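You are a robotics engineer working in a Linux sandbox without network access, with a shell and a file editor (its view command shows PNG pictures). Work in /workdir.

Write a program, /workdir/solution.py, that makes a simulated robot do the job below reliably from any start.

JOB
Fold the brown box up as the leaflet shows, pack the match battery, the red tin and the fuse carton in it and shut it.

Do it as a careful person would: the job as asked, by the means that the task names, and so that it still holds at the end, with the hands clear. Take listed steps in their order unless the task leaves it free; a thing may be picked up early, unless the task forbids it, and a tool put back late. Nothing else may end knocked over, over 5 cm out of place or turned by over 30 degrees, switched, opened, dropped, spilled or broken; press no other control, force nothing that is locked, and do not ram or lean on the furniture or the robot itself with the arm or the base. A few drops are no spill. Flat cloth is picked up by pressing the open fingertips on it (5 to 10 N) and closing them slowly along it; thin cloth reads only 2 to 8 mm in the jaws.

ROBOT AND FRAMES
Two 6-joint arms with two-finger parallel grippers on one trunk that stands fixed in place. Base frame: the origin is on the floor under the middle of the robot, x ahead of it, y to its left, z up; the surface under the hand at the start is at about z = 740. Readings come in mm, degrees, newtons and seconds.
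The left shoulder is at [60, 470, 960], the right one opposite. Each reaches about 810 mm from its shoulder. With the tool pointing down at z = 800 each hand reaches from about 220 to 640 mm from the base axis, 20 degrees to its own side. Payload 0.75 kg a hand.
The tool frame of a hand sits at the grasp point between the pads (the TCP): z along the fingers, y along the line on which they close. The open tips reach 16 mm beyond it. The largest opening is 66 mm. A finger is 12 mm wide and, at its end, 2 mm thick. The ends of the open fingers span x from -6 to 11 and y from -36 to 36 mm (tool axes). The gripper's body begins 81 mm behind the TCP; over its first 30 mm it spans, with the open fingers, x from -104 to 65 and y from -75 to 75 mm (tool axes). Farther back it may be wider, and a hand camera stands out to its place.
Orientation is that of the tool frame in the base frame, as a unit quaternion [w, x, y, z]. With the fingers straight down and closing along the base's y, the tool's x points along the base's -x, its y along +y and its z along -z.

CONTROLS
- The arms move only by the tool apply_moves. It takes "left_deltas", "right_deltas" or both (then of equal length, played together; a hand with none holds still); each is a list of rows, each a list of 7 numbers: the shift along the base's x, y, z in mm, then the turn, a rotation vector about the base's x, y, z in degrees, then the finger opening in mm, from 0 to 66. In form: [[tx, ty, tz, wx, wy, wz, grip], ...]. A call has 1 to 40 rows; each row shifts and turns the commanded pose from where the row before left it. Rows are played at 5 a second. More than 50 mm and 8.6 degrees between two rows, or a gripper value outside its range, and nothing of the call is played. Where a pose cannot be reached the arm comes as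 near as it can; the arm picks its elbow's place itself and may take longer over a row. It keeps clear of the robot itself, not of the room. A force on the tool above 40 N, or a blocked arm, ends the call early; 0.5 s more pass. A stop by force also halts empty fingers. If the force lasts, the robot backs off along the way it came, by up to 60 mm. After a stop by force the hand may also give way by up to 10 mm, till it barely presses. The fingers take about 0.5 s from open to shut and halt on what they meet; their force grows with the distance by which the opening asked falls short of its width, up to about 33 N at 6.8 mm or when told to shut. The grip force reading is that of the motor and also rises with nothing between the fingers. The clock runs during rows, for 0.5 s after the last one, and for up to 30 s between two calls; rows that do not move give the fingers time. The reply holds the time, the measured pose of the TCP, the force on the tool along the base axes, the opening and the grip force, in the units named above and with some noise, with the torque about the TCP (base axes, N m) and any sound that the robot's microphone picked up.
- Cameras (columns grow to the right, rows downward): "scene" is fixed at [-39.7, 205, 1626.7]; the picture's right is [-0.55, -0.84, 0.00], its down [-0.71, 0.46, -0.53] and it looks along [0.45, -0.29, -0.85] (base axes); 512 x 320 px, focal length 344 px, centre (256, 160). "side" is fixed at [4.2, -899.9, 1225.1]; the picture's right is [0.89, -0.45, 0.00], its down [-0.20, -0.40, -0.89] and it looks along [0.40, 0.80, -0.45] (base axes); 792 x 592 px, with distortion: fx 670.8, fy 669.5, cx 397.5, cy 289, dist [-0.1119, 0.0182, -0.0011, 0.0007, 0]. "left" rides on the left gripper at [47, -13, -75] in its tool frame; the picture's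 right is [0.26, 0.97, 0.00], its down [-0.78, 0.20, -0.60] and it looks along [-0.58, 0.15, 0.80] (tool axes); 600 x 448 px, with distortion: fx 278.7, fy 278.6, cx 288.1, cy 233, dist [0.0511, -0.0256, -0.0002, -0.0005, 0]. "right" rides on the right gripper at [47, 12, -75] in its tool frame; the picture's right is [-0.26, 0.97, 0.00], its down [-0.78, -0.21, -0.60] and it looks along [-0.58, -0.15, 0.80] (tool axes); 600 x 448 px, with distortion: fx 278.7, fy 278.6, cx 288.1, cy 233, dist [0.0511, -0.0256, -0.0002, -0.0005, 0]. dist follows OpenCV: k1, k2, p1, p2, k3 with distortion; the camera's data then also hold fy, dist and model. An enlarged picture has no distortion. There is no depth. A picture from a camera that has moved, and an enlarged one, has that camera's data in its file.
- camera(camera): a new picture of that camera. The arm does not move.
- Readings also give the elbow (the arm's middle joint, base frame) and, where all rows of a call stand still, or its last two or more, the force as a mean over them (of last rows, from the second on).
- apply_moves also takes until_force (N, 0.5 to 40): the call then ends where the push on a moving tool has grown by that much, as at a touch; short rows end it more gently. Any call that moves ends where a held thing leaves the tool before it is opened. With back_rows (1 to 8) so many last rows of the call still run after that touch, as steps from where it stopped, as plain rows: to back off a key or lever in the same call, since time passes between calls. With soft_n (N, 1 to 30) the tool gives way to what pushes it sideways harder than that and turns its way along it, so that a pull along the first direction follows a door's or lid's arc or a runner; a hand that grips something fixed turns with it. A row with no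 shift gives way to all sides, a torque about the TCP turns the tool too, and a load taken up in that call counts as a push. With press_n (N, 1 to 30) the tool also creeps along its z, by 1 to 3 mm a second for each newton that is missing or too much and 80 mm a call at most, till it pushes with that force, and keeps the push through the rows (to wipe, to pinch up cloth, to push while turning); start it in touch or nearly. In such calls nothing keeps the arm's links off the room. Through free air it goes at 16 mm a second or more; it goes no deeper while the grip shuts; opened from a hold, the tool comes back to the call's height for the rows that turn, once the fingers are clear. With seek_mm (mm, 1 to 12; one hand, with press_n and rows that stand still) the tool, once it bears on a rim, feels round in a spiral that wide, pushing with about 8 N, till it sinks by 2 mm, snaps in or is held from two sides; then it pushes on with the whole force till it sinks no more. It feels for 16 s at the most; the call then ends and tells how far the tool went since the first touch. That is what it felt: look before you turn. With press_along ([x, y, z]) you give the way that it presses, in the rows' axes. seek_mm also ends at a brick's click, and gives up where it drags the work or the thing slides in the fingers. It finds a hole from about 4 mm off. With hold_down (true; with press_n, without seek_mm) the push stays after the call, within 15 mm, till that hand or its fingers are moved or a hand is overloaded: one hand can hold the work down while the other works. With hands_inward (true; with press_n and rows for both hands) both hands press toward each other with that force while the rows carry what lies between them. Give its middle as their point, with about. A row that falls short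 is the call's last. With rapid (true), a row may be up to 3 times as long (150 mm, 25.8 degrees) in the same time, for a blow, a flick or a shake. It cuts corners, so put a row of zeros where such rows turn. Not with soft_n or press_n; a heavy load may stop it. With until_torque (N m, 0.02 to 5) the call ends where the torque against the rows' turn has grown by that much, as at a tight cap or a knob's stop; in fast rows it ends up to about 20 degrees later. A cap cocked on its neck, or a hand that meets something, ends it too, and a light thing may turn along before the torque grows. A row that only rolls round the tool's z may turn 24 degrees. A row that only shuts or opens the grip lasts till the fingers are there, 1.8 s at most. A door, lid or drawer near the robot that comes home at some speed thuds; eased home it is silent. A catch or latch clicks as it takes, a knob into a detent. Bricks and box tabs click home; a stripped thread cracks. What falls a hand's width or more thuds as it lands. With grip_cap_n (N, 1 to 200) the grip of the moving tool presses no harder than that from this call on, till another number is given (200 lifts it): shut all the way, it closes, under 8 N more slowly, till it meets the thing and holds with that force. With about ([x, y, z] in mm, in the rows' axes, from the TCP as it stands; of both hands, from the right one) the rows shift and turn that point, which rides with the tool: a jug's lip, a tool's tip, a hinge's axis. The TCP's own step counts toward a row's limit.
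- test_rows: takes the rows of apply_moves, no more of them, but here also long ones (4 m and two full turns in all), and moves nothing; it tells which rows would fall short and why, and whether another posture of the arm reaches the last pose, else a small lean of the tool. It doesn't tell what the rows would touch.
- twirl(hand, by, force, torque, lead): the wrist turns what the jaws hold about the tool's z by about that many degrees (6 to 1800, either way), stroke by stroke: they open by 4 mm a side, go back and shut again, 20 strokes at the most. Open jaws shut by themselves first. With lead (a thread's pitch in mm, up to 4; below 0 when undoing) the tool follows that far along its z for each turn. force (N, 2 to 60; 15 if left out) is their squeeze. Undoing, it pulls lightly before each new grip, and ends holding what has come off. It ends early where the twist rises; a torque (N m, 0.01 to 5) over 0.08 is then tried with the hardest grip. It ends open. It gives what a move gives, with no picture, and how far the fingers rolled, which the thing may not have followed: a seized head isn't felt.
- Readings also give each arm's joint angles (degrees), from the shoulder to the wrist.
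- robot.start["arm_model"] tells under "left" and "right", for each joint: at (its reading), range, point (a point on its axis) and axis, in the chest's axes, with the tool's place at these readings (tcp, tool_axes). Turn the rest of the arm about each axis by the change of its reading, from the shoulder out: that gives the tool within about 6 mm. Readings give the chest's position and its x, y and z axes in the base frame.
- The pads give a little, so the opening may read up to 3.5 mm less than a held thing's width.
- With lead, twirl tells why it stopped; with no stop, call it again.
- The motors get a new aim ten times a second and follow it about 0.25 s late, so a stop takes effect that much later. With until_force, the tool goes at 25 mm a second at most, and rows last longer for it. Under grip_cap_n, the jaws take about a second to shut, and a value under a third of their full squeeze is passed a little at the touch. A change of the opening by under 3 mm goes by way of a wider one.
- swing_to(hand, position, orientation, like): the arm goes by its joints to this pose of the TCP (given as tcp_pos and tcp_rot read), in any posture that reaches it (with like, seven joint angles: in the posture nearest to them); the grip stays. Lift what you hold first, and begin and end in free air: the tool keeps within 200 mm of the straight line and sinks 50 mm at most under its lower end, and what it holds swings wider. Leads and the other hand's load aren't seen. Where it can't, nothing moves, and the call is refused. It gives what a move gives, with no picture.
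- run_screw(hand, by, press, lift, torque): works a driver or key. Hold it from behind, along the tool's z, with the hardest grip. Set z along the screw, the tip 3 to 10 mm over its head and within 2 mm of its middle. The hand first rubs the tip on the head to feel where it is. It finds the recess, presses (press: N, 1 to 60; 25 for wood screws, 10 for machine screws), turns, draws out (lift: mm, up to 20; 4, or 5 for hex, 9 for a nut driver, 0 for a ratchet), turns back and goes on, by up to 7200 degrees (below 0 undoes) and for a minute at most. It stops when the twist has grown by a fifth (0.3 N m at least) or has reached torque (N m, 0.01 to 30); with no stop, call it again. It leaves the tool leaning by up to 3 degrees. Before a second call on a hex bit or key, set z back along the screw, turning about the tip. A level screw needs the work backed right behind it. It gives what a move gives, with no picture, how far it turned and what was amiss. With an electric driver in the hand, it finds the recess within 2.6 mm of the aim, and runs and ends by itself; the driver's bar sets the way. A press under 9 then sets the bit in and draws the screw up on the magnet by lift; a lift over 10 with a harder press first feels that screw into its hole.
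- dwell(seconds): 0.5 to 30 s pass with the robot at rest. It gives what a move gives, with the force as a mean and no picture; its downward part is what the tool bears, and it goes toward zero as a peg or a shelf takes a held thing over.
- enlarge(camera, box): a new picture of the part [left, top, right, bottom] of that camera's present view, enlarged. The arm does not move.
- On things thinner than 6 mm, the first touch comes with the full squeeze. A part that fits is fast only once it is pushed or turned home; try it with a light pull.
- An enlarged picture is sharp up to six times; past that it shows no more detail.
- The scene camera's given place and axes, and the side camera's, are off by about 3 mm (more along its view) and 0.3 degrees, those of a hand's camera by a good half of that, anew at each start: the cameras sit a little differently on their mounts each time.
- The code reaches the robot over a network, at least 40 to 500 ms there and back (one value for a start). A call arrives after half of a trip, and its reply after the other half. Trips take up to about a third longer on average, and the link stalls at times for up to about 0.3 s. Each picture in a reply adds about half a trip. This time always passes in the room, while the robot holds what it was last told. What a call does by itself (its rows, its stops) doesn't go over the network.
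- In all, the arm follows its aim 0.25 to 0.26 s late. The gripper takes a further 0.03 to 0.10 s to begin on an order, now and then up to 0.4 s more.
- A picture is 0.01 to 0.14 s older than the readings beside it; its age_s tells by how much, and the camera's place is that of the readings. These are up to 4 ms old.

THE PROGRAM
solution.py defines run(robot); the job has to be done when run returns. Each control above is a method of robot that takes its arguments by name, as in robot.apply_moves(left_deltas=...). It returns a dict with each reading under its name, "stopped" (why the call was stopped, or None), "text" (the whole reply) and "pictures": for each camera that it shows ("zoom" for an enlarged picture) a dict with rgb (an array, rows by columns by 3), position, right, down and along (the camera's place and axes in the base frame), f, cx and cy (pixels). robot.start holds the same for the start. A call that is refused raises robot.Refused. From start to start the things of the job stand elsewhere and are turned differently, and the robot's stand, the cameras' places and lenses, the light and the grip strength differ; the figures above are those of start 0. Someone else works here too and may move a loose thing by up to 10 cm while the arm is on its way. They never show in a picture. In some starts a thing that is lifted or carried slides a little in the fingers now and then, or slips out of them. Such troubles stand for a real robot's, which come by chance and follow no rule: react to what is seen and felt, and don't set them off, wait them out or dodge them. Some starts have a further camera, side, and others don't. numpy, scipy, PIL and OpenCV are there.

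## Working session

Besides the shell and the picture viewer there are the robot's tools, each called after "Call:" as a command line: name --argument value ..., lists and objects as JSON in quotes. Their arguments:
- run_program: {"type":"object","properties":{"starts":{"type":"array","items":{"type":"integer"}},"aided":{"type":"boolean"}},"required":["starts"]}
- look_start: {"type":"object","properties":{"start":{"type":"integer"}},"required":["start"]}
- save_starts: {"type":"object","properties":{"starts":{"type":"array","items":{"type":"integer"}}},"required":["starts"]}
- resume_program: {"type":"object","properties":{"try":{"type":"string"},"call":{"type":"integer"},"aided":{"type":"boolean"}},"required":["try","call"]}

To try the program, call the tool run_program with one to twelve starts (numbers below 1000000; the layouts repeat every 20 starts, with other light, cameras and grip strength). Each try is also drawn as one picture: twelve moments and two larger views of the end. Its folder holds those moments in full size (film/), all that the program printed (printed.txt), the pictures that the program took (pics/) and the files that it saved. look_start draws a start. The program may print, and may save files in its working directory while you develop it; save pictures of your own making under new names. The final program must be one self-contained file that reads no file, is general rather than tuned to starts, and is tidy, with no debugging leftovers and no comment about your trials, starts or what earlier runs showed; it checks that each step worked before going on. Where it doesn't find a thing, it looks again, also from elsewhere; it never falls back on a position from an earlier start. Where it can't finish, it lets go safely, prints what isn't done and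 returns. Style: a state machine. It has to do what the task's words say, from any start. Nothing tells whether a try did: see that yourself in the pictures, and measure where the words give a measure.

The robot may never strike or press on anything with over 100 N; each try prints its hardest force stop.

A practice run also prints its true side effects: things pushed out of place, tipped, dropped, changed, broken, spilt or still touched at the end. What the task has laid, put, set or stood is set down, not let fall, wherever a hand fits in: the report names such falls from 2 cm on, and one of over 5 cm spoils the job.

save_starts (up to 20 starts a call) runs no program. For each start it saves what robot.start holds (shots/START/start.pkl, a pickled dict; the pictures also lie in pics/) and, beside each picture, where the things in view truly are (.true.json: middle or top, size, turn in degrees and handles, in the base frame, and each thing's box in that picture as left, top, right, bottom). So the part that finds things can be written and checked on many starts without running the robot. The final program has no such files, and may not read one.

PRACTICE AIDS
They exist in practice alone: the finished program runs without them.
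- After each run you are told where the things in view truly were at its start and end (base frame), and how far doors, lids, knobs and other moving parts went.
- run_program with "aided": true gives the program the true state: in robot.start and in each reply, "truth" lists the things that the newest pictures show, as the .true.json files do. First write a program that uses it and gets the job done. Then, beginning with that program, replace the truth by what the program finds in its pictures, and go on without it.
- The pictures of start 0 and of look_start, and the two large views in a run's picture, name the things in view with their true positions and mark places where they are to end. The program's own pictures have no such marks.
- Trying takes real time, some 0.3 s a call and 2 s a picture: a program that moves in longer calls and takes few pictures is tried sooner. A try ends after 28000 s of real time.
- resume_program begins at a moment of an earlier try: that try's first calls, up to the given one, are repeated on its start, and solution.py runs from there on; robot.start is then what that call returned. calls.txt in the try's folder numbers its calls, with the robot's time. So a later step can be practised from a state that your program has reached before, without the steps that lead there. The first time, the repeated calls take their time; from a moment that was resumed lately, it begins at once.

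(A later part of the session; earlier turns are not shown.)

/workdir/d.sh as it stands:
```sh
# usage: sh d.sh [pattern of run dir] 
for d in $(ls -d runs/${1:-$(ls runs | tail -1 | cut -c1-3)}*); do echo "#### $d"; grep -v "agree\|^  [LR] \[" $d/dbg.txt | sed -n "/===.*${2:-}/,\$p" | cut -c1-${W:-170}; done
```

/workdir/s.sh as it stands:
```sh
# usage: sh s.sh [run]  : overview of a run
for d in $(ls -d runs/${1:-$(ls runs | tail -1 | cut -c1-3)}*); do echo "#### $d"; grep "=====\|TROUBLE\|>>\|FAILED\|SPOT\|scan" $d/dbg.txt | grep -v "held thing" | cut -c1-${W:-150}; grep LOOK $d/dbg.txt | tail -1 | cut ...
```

```bash
cd /workdir && ls runs | tail -3 && sh s.sh 086
```

```text
083_start9
084_start33
086_start33
#### runs/086_start33
===== 0 0.0 FIND
===== 34 52.0 MAKE_ROOM
   >> 39 stopped in row 5 (right hand): the force on the tool passed its limit at 40 N (the readings are from after the stop); the commanded pose is n
scan match battery 0.46 [382. 150. 740.] 120
scan red tin 0.38 [346.  22. 740.] 0
scan fuse carton 0.58 [518. -42. 740.] 105
56 SPOT 3 match battery 0.91 [385. 146. 740.] -62 TRUE [381.0, 145.0, 749.0] -62.0 0
===== 67 97.3 MAKE_ROOM
69 SPOT 4 red tin 0.90 [348.  21. 740.] 0 TRUE [346.0, 19.0, 751.0] 0.0 0
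===== 85 121.6 MAKE_ROOM
87 SPOT 5 fuse carton 0.95 [518. -45. 740.] -81 TRUE [515.0, -48.0, 750.0] -80.0 0
===== 96 141.3 MAKE_ROOM
98 SPOT 6 fuse carton 0.96 [424.5  63.  740. ] -81 TRUE [421.0, 60.0, 750.0] -80.0 0
===== 109 162.0 MAKE_ROOM
===== 109 162.0 FAR_SIDE
===== 156 240.7 NEAR_SIDE
   >> 183 stopped in row 2 (right hand): the force on the tool passed its limit at 44 N (the readings are from after the stop); the commanded pose is 
===== 208 334.7 EARS
===== 267 452.2 CREASE_INNER
===== 316 543.9 FRONT
   >> 368 heard: click, click
   >> 369 stopped in row 3 (right hand): the force on the tool passed its limit at 40 N (the readings are from after the stop); the commanded pose is 
===== 379 644.5 FAR_WING
===== 420 717.4 NEAR_WING
===== 471 815.2 FLAP
===== 506 876.5 PACK
521 SPOT 22 match battery 0.93 [376. 269. 740.] 0 TRUE [374.0, 266.0, 749.0] 0.0 0
===== 533 918.2 PACK
535 SPOT 23 red tin 0.87 [531. 269. 740.] 0 TRUE [528.0, 267.0, 751.0] 0.0 0
===== 548 940.0 PACK
550 SPOT 24 fuse carton 0.94 [269. 268. 740.] 0 TRUE [267.0, 266.0, 750.0] 1.0 0
===== 561 959.2 PACK
573 SPOT 26 match battery 0.80 [365.7  14.2 743. ] 9 TRUE [364.0, 12.0, 752.0] 7.0 0
573 SPOT 27 red tin 0.89 [317.8  66.7 743. ] 7 TRUE [315.0, 64.0, 754.0] 1.0 0
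573 SPOT 28 fuse carton 1.05 [397.2  76.3 743. ] 9 TRUE [395.0, 74.0, 753.0] 8.0 0
===== 573 976.5 SHUT
===== 620 1061.2 SHUT
TROUBLE the right hand cannot reach [355.  15. 979.]
===== 635 1087.5 SHUT
TROUBLE the right hand cannot reach [355.  15. 979.]
===== 649 1109.5 SHUT
TROUBLE the right hand cannot reach [355.  15. 979.]
===== 663 1131.5 SHUT
658 1122.8 LOOK 32 fs:91 ns:89 ffe:81 nfe:81 fbe:88 nbe:90 front:89 top:66 inner:102 back:41 lid:20 fw:80 nw:87 flap:72 | 342.5 124.5 6.6   TRUE fbe:86 inner:99 fw:79 fs:90 back:43 top:80 lid:17 front:90 ffe:90 nfe:90 nw:87 flap:72 nbe:85 ns:89 | 340 122 6
```

View /workdir/runs/086_start33/film.png

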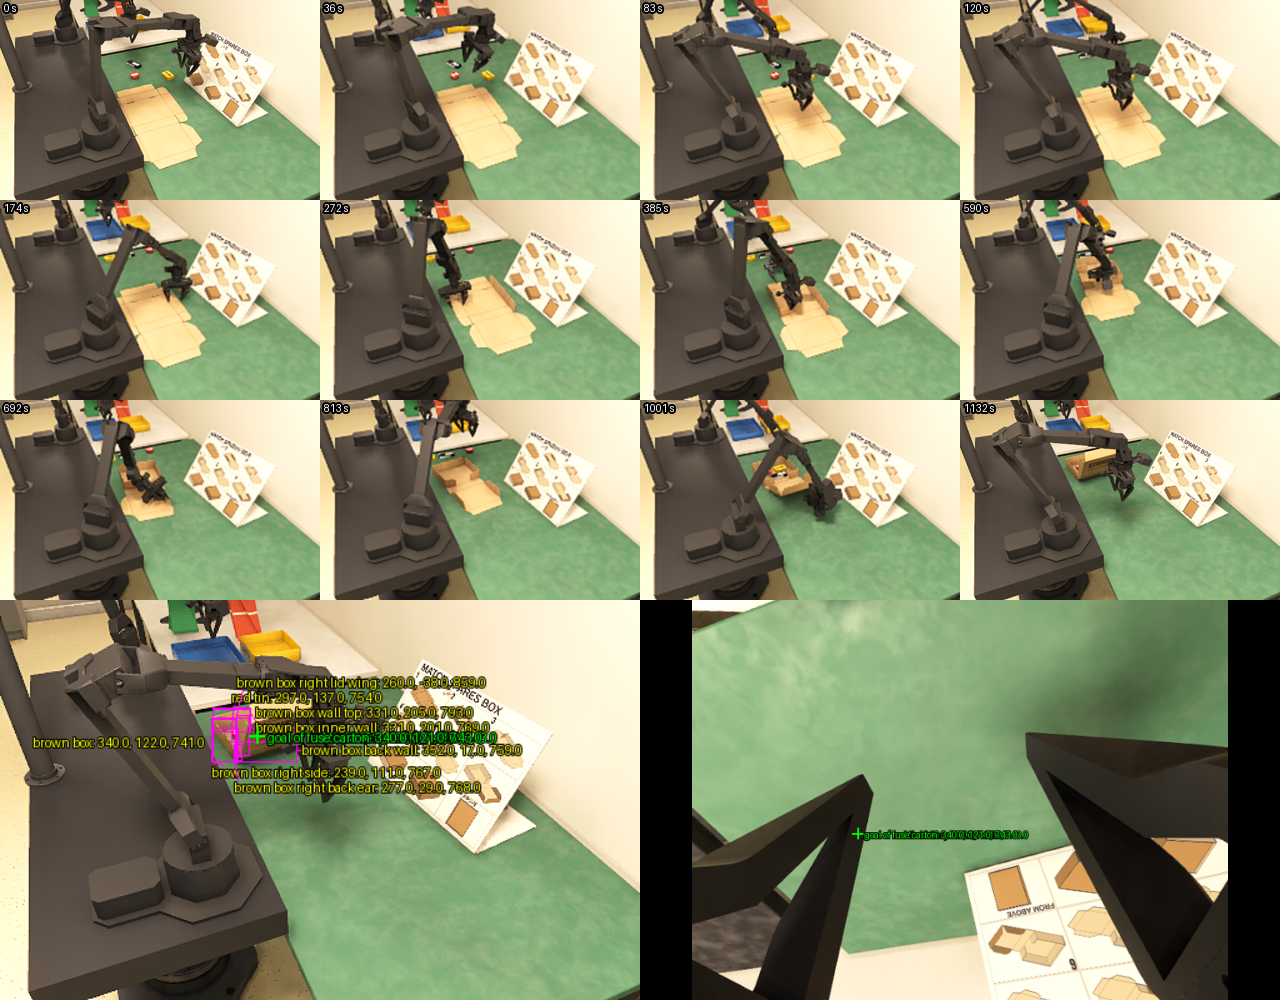

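```bash
cd /workdir && ls -l --time-style=full-iso runs/086_start33/{start.pkl,cp0000.pkl,cp0663.pkl,film.png,dbg.txt} | cut -c30-; W=200 sh d.sh 086 SHUT | head -70; ls runs/086_start33/film
```

```text
721 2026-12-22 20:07:38.811347348 +0000 runs/086_start33/cp0000.pkl
088 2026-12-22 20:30:50.120190919 +0000 runs/086_start33/cp0663.pkl
211 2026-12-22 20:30:50.114387415 +0000 runs/086_start33/dbg.txt
744 1970-01-01 00:00:00.000000000 +0000 runs/086_start33/film.png
975 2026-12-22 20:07:38.780239336 +0000 runs/086_start33/start.pkl
#### runs/086_start33
===== 573 976.5 SHUT
578 984.9 L held [103.7  46.5  45.2] F [-3.  3.  4.] g 2.0 33.4  | 358 51 7
581 990.6   pinched in [-2.8 17.3] out [ 1.2 17.3] phi 0 F [ 4. -7.  2.] g 2.0 33.0 flap:90 | 358 51 6
582 994.2 R lifted [   5.8 -174.1  205. ] F [ -9. -13.  -0.] g 2.0 33.0 fbe:86 lid:18 flap:58 | 362 52 7
584 998.7 R let go [  -6.9 -290.9  165.2] F [ 0.  0. -4.] g 35.6 0.1 fbe:85 lid:6 flap:64 | 359 52 6
586 1002.1 R behind [   0.5 -329.    33.3] F [-5. -0.  4.] g 0.0 25.9  | 359 52 6
587 1005.9 R raised [   3.5 -149.8  157.4] F [-3. -3. -0.] g 0.0 25.8 fbe:87 back:56 lid:18 | 359 52 6
588 1008.8 R over [ 12.8   1.7 132.2] F [-11. -19.  19.] g 0.0 26.0 fbe:98 fw:80 back:91 lid:41 | 368 73 3
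589 1011.7 R away [ -14.5 -281.1  125. ] F [ 3.  2. -1.] g 0.0 26.4 fbe:85 lid:16 | 359 56 4
591 1014.6 R low [  -1.  -200.7   29.2] F [-4. -1.  4.] g 0.0 26.0 back:37 | 359 56 4
592 1018.2 R back up [  3.7 -87.8  55.8] F [-6. -6.  4.] g 0.0 26.6 fbe:89 back:86 nbe:89 | 359 55 4
593 1020.1 R open [  2.1 -99.5  41.4] F [ 0. -1.  4.] g 32.0 0.1 lid:18 | 360 57 4
594 1021.6 R fold [ -1.6 -86.1  42.7] F [-3. -3.  2.] g 36.7 0.1 back:90 | 360 60 3
595 1023.2 R fold [  5.9 -77.2  51.9] F [-0. -6. -5.] g 48.4 0.0 lid:34 | 364 65 3
596 1024.7 R fold [  5.8 -73.6  54.7] F [-1. -9. -3.] g 56.9 0.1 fbe:91 lid:40 | 364 68 2
   brace -77.8898070984708
601 1033.4 L tuck [  1.2 107.  132.8] F [ 5. -9. -0.] g 66.2 0.0 fbe:88 back:67 lid:22 flap:79 | 340 122 6
602 1034.7 L tuck [  1.1 120.  114.9] F [ 5. -7.  0.] g 66.2 0.1 lid:27 flap:100 | 340 122 6
603 1036.0 L tuck [  0.2  92.8 105.8] F [ 5. -6. -0.] g 39.0 0.0 flap:95 nbe:88 | 340 122 6
604 1037.5 L tuck [ -2.7  85.2 102.3] F [ 6. -7. -3.] g 34.9 0.0 lid:24 flap:72 | 340 122 6
605 1038.8 L tuck [  0.3  77.4 100.2] F [ 6. -5. -2.] g 28.9 0.1  | 340 122 6
606 1040.2 L tuck [ 0.7 72.8 95.7] F [-4.  6.  1.] g 28.9 0.1  | 340 122 6
607 1041.5 L tuck [-0.6 76.8 65.3] F [ 1. -1.  2.] g 28.9 0.0  | 340 122 6
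608 1042.8 L tuck [ 0.4 86.2 57.8] F [ 1. -1.  3.] g 30.3 0.0  | 340 122 6
609 1045.2 L tuck [ -0.9 101.1  76.6] F [-4.  7. -0.] g 36.0 0.2  | 340 122 7
610 1046.7 L tuck [  1.2 102.9  55.3] F [ 1. -1.  3.] g 36.0 0.0  | 340 122 7
611 1048.1 L home [-1.3 88.2 50.4] F [ 1. -1.  3.] g 36.0 0.1  | 340 122 7
615 1054.9 R withdrawn [   0.5 -247.9  172.5] F [ 5.  1. -3.] g 57.5 0.2 fbe:86 back:63 lid:17 | 340 122 6
620 1061.2 LOOK 29 fs:90 ns:90 ffe:81 nfe:81 fbe:87 nbe:89 front:89 top:68 inner:101 back:41 lid:19 fw:80 nw:88 flap:73 | 341.7 123.5 6.6   TRUE fbe:86 inner:99 fw:79 fs:90 back:43 top:80 lid:17 front
===== 620 1061.2 SHUT
630 1078.8 LOOK 30 fs:91 ns:90 ffe:81 nfe:81 fbe:87 nbe:89 front:89 top:68 inner:101 back:41 lid:20 fw:80 nw:87 flap:72 | 342.5 124.3 6.6   TRUE fbe:86 inner:99 fw:79 fs:90 back:43 top:80 lid:17 front
TROUBLE the right hand cannot reach [355.  15. 979.]
===== 635 1087.5 SHUT
644 1100.5 LOOK 31 fs:91 ns:90 ffe:81 nfe:81 fbe:88 nbe:90 front:89 top:67 inner:101 back:41 lid:20 fw:80 nw:87 flap:71 | 342.5 124.2 6.6   TRUE fbe:86 inner:99 fw:79 fs:90 back:43 top:80 lid:17 front
TROUBLE the right hand cannot reach [355.  15. 979.]
===== 649 1109.5 SHUT
658 1122.8 LOOK 32 fs:91 ns:89 ffe:81 nfe:81 fbe:88 nbe:90 front:89 top:66 inner:102 back:41 lid:20 fw:80 nw:87 flap:72 | 342.5 124.5 6.6   TRUE fbe:86 inner:99 fw:79 fs:90 back:43 top:80 lid:17 front
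TROUBLE the right hand cannot reach [355.  15. 979.]
===== 663 1131.5 SHUT
00_0s.png
01_36s.png
02_83s.png
03_120s.png
04_174s.png
05_272s.png
06_385s.png
07_590s.png
08_692s.png
09_813s.png
10_1001s.png
11_1132s.png
```

```bash
cd /workdir && W=200 sh d.sh 083 SHUT | head -60
```

```text
#### runs/083_start9
===== 0 984.1 SHUT
10 998.2 LOOK 1 fs:91 ns:90 ffe:82 nfe:81 fbe:85 nbe:87 front:89 top:69 inner:102 fw:86 nw:87 flap:72 | 346.8 43.1 16.5   TRUE top:88 inner:91 front:89 fs:90 ns:89 fbe:84 nbe:83 fw:85 nw:86 flap:70 nf
14 1005.3 L held [102.1  44.8  44.9] F [-4.  4.  3.] g 2.0 33.0  | 347 47 17
18 1011.4   pinched in [-3.6 16.1] out [-0.1 16.1] phi -1 F [ 1. -5.  2.] g 1.5 32.9 flap:89 | 347 46 17
19 1014.8 R lifted [   4.3 -170.3  207.4] F [-10.  -9.  -2.] g 1.5 33.0 fbe:87 back:53 lid:13 flap:58 | 352 49 17
21 1019.0 R let go [  -4.4 -303.5  162.6] F [ 1. -1. -4.] g 35.9 0.1 fbe:85 back:15 lid:-1 flap:66 | 350 48 17
24 1023.1 R behind [  -0.9 -330.1   34.3] F [-6.  3.  3.] g 0.1 26.0  | 350 48 17
25 1026.9 R raised [   0.3 -150.   157.6] F [ 1. -1. -5.] g 0.1 25.7 fbe:88 nbe:87 back:61 lid:10 | 350 48 17
26 1029.7 R over [  4.5   4.5 117. ] F [-6. -5.  4.] g 0.1 25.7 fbe:90 nbe:90 back:90 lid:55 fw:88 | 350 48 17
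27 1032.5 R away [  -3.6 -285.7  143.7] F [-7.  1.  2.] g 0.1 26.1 fbe:86 back:39 lid:23 fw:86 | 350 48 17
31 1037.1 R low [  -0.8 -197.8   31.6] F [ 4.  0. -4.] g 0.1 26.2 nbe:85 | 350 48 17
32 1040.5 R back up [  1.7 -87.2  60.5] F [-6. -4.  3.] g 0.1 25.3 fbe:89 nbe:89 back:86 lid:25 | 350 48 17
33 1042.4 R open [  1.5 -96.1  49.7] F [ 1. -0.  5.] g 32.0 0.8 lid:32 | 349 49 16
34 1043.8 R fold [  0.5 -85.6  48.8] F [-4. -3.  4.] g 36.8 0.0 back:90 | 349 49 16
35 1045.2 R fold [  3.9 -79.   50.8] F [-1. -5. -3.] g 48.7 0.0 lid:47 | 350 52 16
36 1046.6 R fold [  2.4 -70.7  54.5] F [ 1. -4. -2.] g 57.6 0.1 lid:54 fw:88 | 349 52 15
   brace -90.3495805791318
41 1056.2 L tuck [  1.1  93.  134.1] F [ 3. -8.  0.] g 65.6 0.0 lid:50 flap:74 | 340 64 14
42 1057.4 L tuck [  0.6 106.6 113.2] F [ 4. -8. -0.] g 65.7 0.2 lid:61 flap:71 | 340 64 14
43 1058.7 L tuck [ -0.3  81.7 107. ] F [ 2. -6.  0.] g 40.3 0.9 back:85 lid:69 flap:84 | 341 60 15
44 1059.9 L tuck [  0.2  75.6 103.9] F [ 2. -6. -1.] g 35.2 0.9 lid:70 flap:98 | 341 59 15
45 1061.1 L tuck [  0.2  66.4 101. ] F [ 2. -2.  0.] g 29.7 1.7 flap:117 | 343 55 16
46 1062.9 L tuck [ 0.7 60.9 95. ] F [-1.  6.  4.] g 28.9 1.6 flap:125 | 344 54 16
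47 1064.1 L tuck [ 0.9 67.9 64.7] F [0. 0. 3.] g 29.2 2.6 back:88 lid:79 nw:88 | 344 54 16
48 1065.8 L tuck [-1.1 71.3 59.3] F [1. 0. 2.] g 28.9 3.8 back:90 | 342 54 16
49 1068.0 L tuck [-1.9 85.5 77.4] F [-2.  6.  2.] g 36.4 0.1 back:88 lid:81 flap:94 | 342 55 17
50 1069.5 L tuck [-1.  90.8 55.3] F [ 0. -3.  3.] g 36.4 0.6 back:90 lid:89 flap:91 | 342 55 17
51 1070.7 L home [-0.8 73.4 54.2] F [-2.  1. 10.] g 36.2 0.0  | 342 55 17
55 1077.0 R withdrawn [   4.  -260.7  173.5] F [ 1.  0. -3.] g 57.8 0.0  | 341 56 17
60 1083.1 LOOK 2 fs:92 ns:90 ffe:82 nfe:79 fbe:87 nbe:87 front:86 top:68 inner:102 back:93 lid:85 fw:86 nw:83 flap:61 | 340.5 49.3 16.3   TRUE top:88 inner:91 front:89 fs:90 ns:89 fbe:90 nbe:90 back:9
```

```bash
cd /workdir && W=170 sh d.sh 086 FAR_WING | sed -n '1,/=== .*PACK/p'
```

```text
#### runs/086_start33
===== 379 644.5 FAR_WING
385 652.7   table in [-12.    4.4] out [55.  -1.3] phi -5 F [ 3.  3. 13.] g 65.2 0.1  | 364 -2 -6
387 655.5   landed in [-11.7   1.2] out [55.9  1.4] phi 0 F [-2. -2. 12.] g 65.6 0.4  | 364 -2 -6
388 656.4   lowered in [-12.    1.5] out [55.3 -0.7] phi -2 F [-2. -3. 10.] g 65.4 0.0  | 364 -2 -6
389 657.6   bite in [-0.4  1.6] out [42.3 -1.1] phi -4 F [-5. -4. 11.] g 40.8 4.7  | 364 -1 -6
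390 658.5   roll in [-0.   1.5] out [42.2 -1.2] phi -4 F [ 4.  3. 21.] g 40.3 3.7  | 364 -1 -6
391 659.6   roll in [0.1 0.9] out [41.9 -0.3] phi -2 F [ 9.  2. 30.] g 39.8 15.9 fw:2 | 364 -1 -6
392 661.6   roll in [0.3 1. ] out [41.8  5.6] phi 6 F [ 6.  0. 27.] g 39.8 16.5 fw:10 | 364 -1 -6
393 664.4   roll in [-0.5  0.9] out [38.4 16.6] phi 22 F [ 3.  1. 28.] g 39.9 19.0 fw:25 | 364 -1 -6
394 667.1   roll in [-1.1  1.2] out [25.8 33.1] phi 50 F [ 5.  0. 17.] g 39.7 18.9 fw:53 | 364 -1 -6
395 668.2   spread in [-1.7  1. ] out [29.4 39. ] phi 51 F [ 0.  0. 14.] g 47.1 0.0 fw:22 | 364 -1 -6
396 671.2   roll in [-2.2  1.4] out [48.5  0.9] phi -1 F [-3. -3. 16.] g 48.7 0.0  | 364 -1 -7
397 672.5   spread in [-1.6  1.7] out [36.7  1.3] phi -1 F [10.  6. 15.] g 36.3 19.5  | 364 -1 -7
398 676.9   roll in [-2.6  1.7] out [21.8 29.7] phi 49 F [-0.  1. 16.] g 35.2 16.1 fw:74 | 364 -1 -7
399 678.5   spread in [-3.4  1. ] out [29.  38.4] phi 49 F [ 0. -2. 11.] g 47.4 0.1 fw:37 | 364 -1 -7
400 681.5   roll in [-4.5  1.3] out [46.   0.7] phi -1 F [-1. -0. 16.] g 48.5 0.2  | 363 -2 -7
401 682.9   spread in [-0.6  1. ] out [28.   0.6] phi -1 F [ 8.  6. 16.] g 26.6 3.2 fw:48 | 366 -2 -7
402 684.3   spread in [1.7 1.2] out [6.1 1.2] phi -0 F [ 4.  0. 13.] g 2.4 32.8 fw:86 | 368 -2 -6
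403 685.5   pinch in [1.6 1.3] out [5.6 1.3] phi -0 F [ 2.  1. 10.] g 2.0 33.1  | 368 -2 -6
405 688.5   deep in [1.8 3. ] out [5.7 3. ] phi 0 F [ 7.  5. -3.] g 1.9 33.4 fw:89 | 369 -1 -6
407 693.0   over in [1.2 0.1] out [4.2 3.5] phi 48 F [1. 1. 8.] g 2.5 33.4 fw:130 | 368 -1 -6
408 695.5   back in [2.5 2.9] out [6.1 2.9] phi 1 F [-5. -5.  1.] g 1.6 33.1 fw:90 | 367 -2 -6
411 700.1   wide in [-38.4   1. ] out [29.1  2. ] phi 1 F [-1. -3. 16.] g 65.5 0.0 fw:71 | 365 -2 -7
412 703.5   130 in [-36.3   0.9] out [-13.5  22.7] phi 44 F [ 4.  4. 14.] g 29.5 0.0 fw:127 | 367 -2 -7
413 706.9   squashed in [-36.6   0.7] out [-24.   11.1] phi 40 F [-4. -5. 28.] g 14.3 0.1 fw:153 | 363 -5 -7
414 709.2   back in [-18.2  26. ] out [-0.3 27. ] phi 3 F [-5. -4.  1.] g 15.9 0.2 fw:84 | 360 -2 -9
416 712.1   left in [-39.7  68. ] out [ 6.1 68.6] phi 1 F [-0. -1. -5.] g 43.8 0.1  | 360 -2 -9
420 717.4 LOOK 17 fs:90 ns:90 ffe:81 nfe:82 fbe:85 nbe:88 front:90 top:78 inner:100 fw:86 | 361.1 1.3 -9.0   TRUE fbe:84 inner:98 fw:84 fs:89 top:81 front:90 ffe:90 nfe:9
===== 420 717.4 NEAR_WING
424 726.1   pinched in [-3.1 18.9] out [ 1.  18.9] phi -0 F [0. 5. 2.] g 2.1 33.4  | 360 -2 -9
425 728.1 R hauled [-103.2    1.1   22.4] F [-7. -9.  3.] g 2.1 32.9  | 369 37 6
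426 729.1 R hauled [-101.9    0.9   22. ] F [-1. -1.  4.] g 2.0 33.1  | 370 38 7
428 732.0   left in [-31.   67.6] out [13.  67.9] phi 0 F [ 0. -0. -4.] g 43.9 0.1  | 370 39 8
432 737.6 LOOK 18 fs:91 ns:90 ffe:79 nfe:80 fbe:85 nbe:88 front:89 top:78 inner:100 fw:87 | 372.3 41.7 7.5   TRUE fbe:84 inner:98 fw:84 fs:89 top:81 front:90 ffe:90 nfe:9
436 744.4   table in [-14.5   4.4] out [53.2 -1.7] phi -5 F [-1.  0. 14.] g 66.0 0.1  | 370 39 8
438 747.1   landed in [-11.3   1.1] out [56.5  1.3] phi 0 F [ 2.  1. 14.] g 65.8 1.1  | 370 39 8
439 748.3   lowered in [-11.4   0.8] out [55.6 -1.6] phi -2 F [ 0. -0. 19.] g 65.1 0.1  | 370 39 8
440 749.4   bite in [-0.3  1. ] out [43.6 -2. ] phi -4 F [-1. -1. 18.] g 42.0 8.9  | 368 38 8
441 750.4   roll in [-0.2  1. ] out [43.8 -1.9] phi -4 F [-1. -2. 24.] g 42.1 8.5  | 368 38 8
442 751.6   roll in [-0.1  0.9] out [43.9 -0.6] phi -2 F [ 4.  1. 19.] g 42.0 12.6 nw:2 | 368 38 8
443 753.6   roll in [0.  0.7] out [43.5  5. ] phi 6 F [ 8.  0. 24.] g 41.7 15.7 nw:9 | 368 38 8
444 757.0   roll in [0.4 0.7] out [39.7 16.5] phi 22 F [ 8. -1. 26.] g 40.3 19.2 nw:25 | 368 38 8
445 760.2   roll in [0.3 0.9] out [27.1 32.7] phi 50 F [ 5. -1. 26.] g 39.6 19.2 nw:53 | 368 38 8
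446 761.8   spread in [0.8 0.5] out [32.3 39.1] phi 51 F [-8. -2. 17.] g 47.8 0.0 nw:23 | 368 38 7
447 764.8   roll in [0.6 1.1] out [51.7  0.7] phi -0 F [-0. -2. 13.] g 49.1 0.1  | 368 38 7
448 766.1   spread in [2.5 1.1] out [42.1  0.7] phi -1 F [11.  7. 22.] g 37.6 17.8  | 369 37 7
449 769.9   roll in [2.3 1.4] out [27.  29.4] phi 49 F [ 3. -2. 21.] g 35.3 15.5 nw:73 | 369 37 7
450 771.6   spread in [1.4 0.6] out [33.4 38.4] phi 50 F [-7. -3. 14.] g 47.5 0.0 nw:35 | 369 37 7
451 774.5   roll in [1.5 1.1] out [52.3  0.4] phi -1 F [-1. -3. 11.] g 48.8 0.1  | 369 37 7
452 775.9   spread in [6.8 0.9] out [35.   0.4] phi -1 F [ 8.  6. 18.] g 26.2 3.0 nw:48 | 367 36 6
453 777.2   spread in [11.2  1.1] out [15.4  1.1] phi -0 F [ 7.  3. 17.] g 2.2 32.8 nw:87 | 362 35 6
454 778.3   pinch in [11.2  1. ] out [15.1  1. ] phi -0 F [ 6.  2. 17.] g 1.9 32.9  | 362 35 6
456 786.0   deep in [11.9  4.1] out [17.8  4.2] phi 1 F [-0.  0. -5.] g 3.9 3.2 nw:83 | 358 34 7 tilt 1
458 790.9   over in [11.8  0. ] out [14.7  3.3] phi 48 F [ 9.  5. 13.] g 2.4 33.2 nw:131 | 357 33 7
459 793.4   back in [13.8  2.1] out [17.7  2.2] phi 1 F [-5. -4. -2.] g 1.9 33.1 nw:91 | 356 32 7
462 798.2   wide in [-28.    1.1] out [40.   2.4] phi 1 F [-1. -2. 12.] g 66.0 0.1 nw:72 | 358 32 7
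463 801.5   130 in [-19.4   0.8] out [ 2.4 22.5] phi 45 F [ 9.  3. 24.] g 28.8 0.0 nw:132 | 354 31 7
464 804.7   squashed in [-16.1   0.6] out [-3.9 10.8] phi 40 F [ 9.  4. 27.] g 13.9 0.1 nw:158 | 354 30 7
465 807.0   back in [ 5.4 22.6] out [22.6 24.2] phi 5 F [-5. -4. -4.] g 15.3 0.0 nw:87 | 357 32 8
467 809.9   left in [-14.1  75.8] out [32.2 78.9] phi 4 F [-0.  1. -5.] g 44.4 0.0  | 357 32 8
471 815.2 LOOK 19 fs:91 ns:90 ffe:79 nfe:80 fbe:85 nbe:89 front:90 top:78 inner:100 fw:87 nw:88 | 359.1 35.6 8.2   TRUE fbe:84 inner:98 fw:84 fs:89 top:81 front:90 ffe:90
===== 471 815.2 FLAP
477 825.1   table in [-13.4   5.1] out [54.5 -1.1] phi -5 F [-0.  2. 13.] g 66.2 0.2  | 357 32 8
479 827.8   landed in [-12.2   1.6] out [56.   1.4] phi -0 F [ 1. -2. 15.] g 66.2 0.0  | 357 32 8
480 828.9   lowered in [-11.9   1.3] out [56.2 -1.1] phi -2 F [-1.  4. 14.] g 66.2 0.1  | 357 32 8
481 830.5   bite in [-0.1  1.5] out [43.4 -1.3] phi -4 F [-0.  1. 20.] g 41.6 2.6  | 357 32 8
482 831.4   roll in [-0.2  1.3] out [43.3 -1.3] phi -4 F [-1.  3. 23.] g 41.6 1.6  | 357 32 8
483 832.6   roll in [-0.4  1.4] out [43.   0.3] phi -1 F [ 5. -4. 21.] g 41.5 16.0 flap:4 | 357 32 8
484 834.6   roll in [-0.4  1.2] out [42.7  5.3] phi 5 F [ 8. -1. 25.] g 41.3 14.2 flap:10 | 357 32 8
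485 837.6   roll in [-0.5  1.1] out [39.2 16.8] phi 22 F [ 8.  1. 27.] g 40.7 17.4 flap:26 | 357 32 8
486 840.4   roll in [-0.6  0.6] out [26.3 32.7] phi 50 F [ 5.  2. 25.] g 39.9 17.9 flap:55 | 357 32 8
487 842.0   spread in [0.5 0.8] out [31.5 39.8] phi 52 F [-6.  2. 15.] g 47.8 0.1 flap:24 | 357 32 8
488 845.0   roll in [-1.2  1.4] out [50.4  1.5] phi 0 F [ 0.  0. 12.] g 49.6 0.1 flap:21 | 357 32 8
489 846.4   spread in [1.9 1.5] out [42.3  1.4] phi -0 F [ 6. -6. 18.] g 38.4 17.8  | 357 30 8
490 850.1   roll in [1.7 1.4] out [27.4 30.2] phi 48 F [ 5.  2. 20.] g 36.6 15.2 flap:70 | 357 30 8
491 851.3   spread in [1.3 1. ] out [33.9 39.4] phi 50 F [-7.  2. 15.] g 48.3 0.0 flap:33 | 357 29 8
492 854.2   roll in [1.4 1.2] out [53.  1.] phi -0 F [ 2.  0. 13.] g 49.6 0.1  | 358 29 8
493 855.6   spread in [5.5 1.5] out [34.8  1.3] phi -0 F [ 3. -4. 15.] g 27.3 5.3 flap:47 | 358 26 8
494 857.2   spread in [9.1 1.3] out [13.   1.3] phi -0 F [ 4. -6. 15.] g 1.9 32.7 flap:88 | 358 21 8
495 858.4   pinch in [9.1 1.2] out [13.   1.2] phi -0 F [ 4. -5. 14.] g 1.9 32.8  | 358 21 8
497 861.5   deep in [10.4  4.3] out [14.5  4.3] phi 0 F [-0. -1. -3.] g 2.1 33.0  | 354 19 8
499 866.0   over in [9.3 0.4] out [12.   3.2] phi 48 F [ 5. -8. 13.] g 1.9 32.5 flap:131 | 355 20 8
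500 868.5   back in [9.9 3.3] out [13.9  3.3] phi 0 F [-3.  7. -0.] g 2.0 33.1 flap:90 | 355 20 8
502 871.5   left in [-12.8  77.4] out [32.9 77.2] phi -0 F [-1. -1. -6.] g 43.7 0.0 flap:72 | 355 20 8
506 876.5 LOOK 20 fs:90 ns:90 ffe:79 nfe:81 fbe:85 nbe:88 front:90 top:72 inner:101 fw:85 nw:88 flap:73 | 357.7 22.7 7.8   TRUE fbe:83 inner:99 fw:84 fs:89 top:80 front:9
===== 506 876.5 PACK
```

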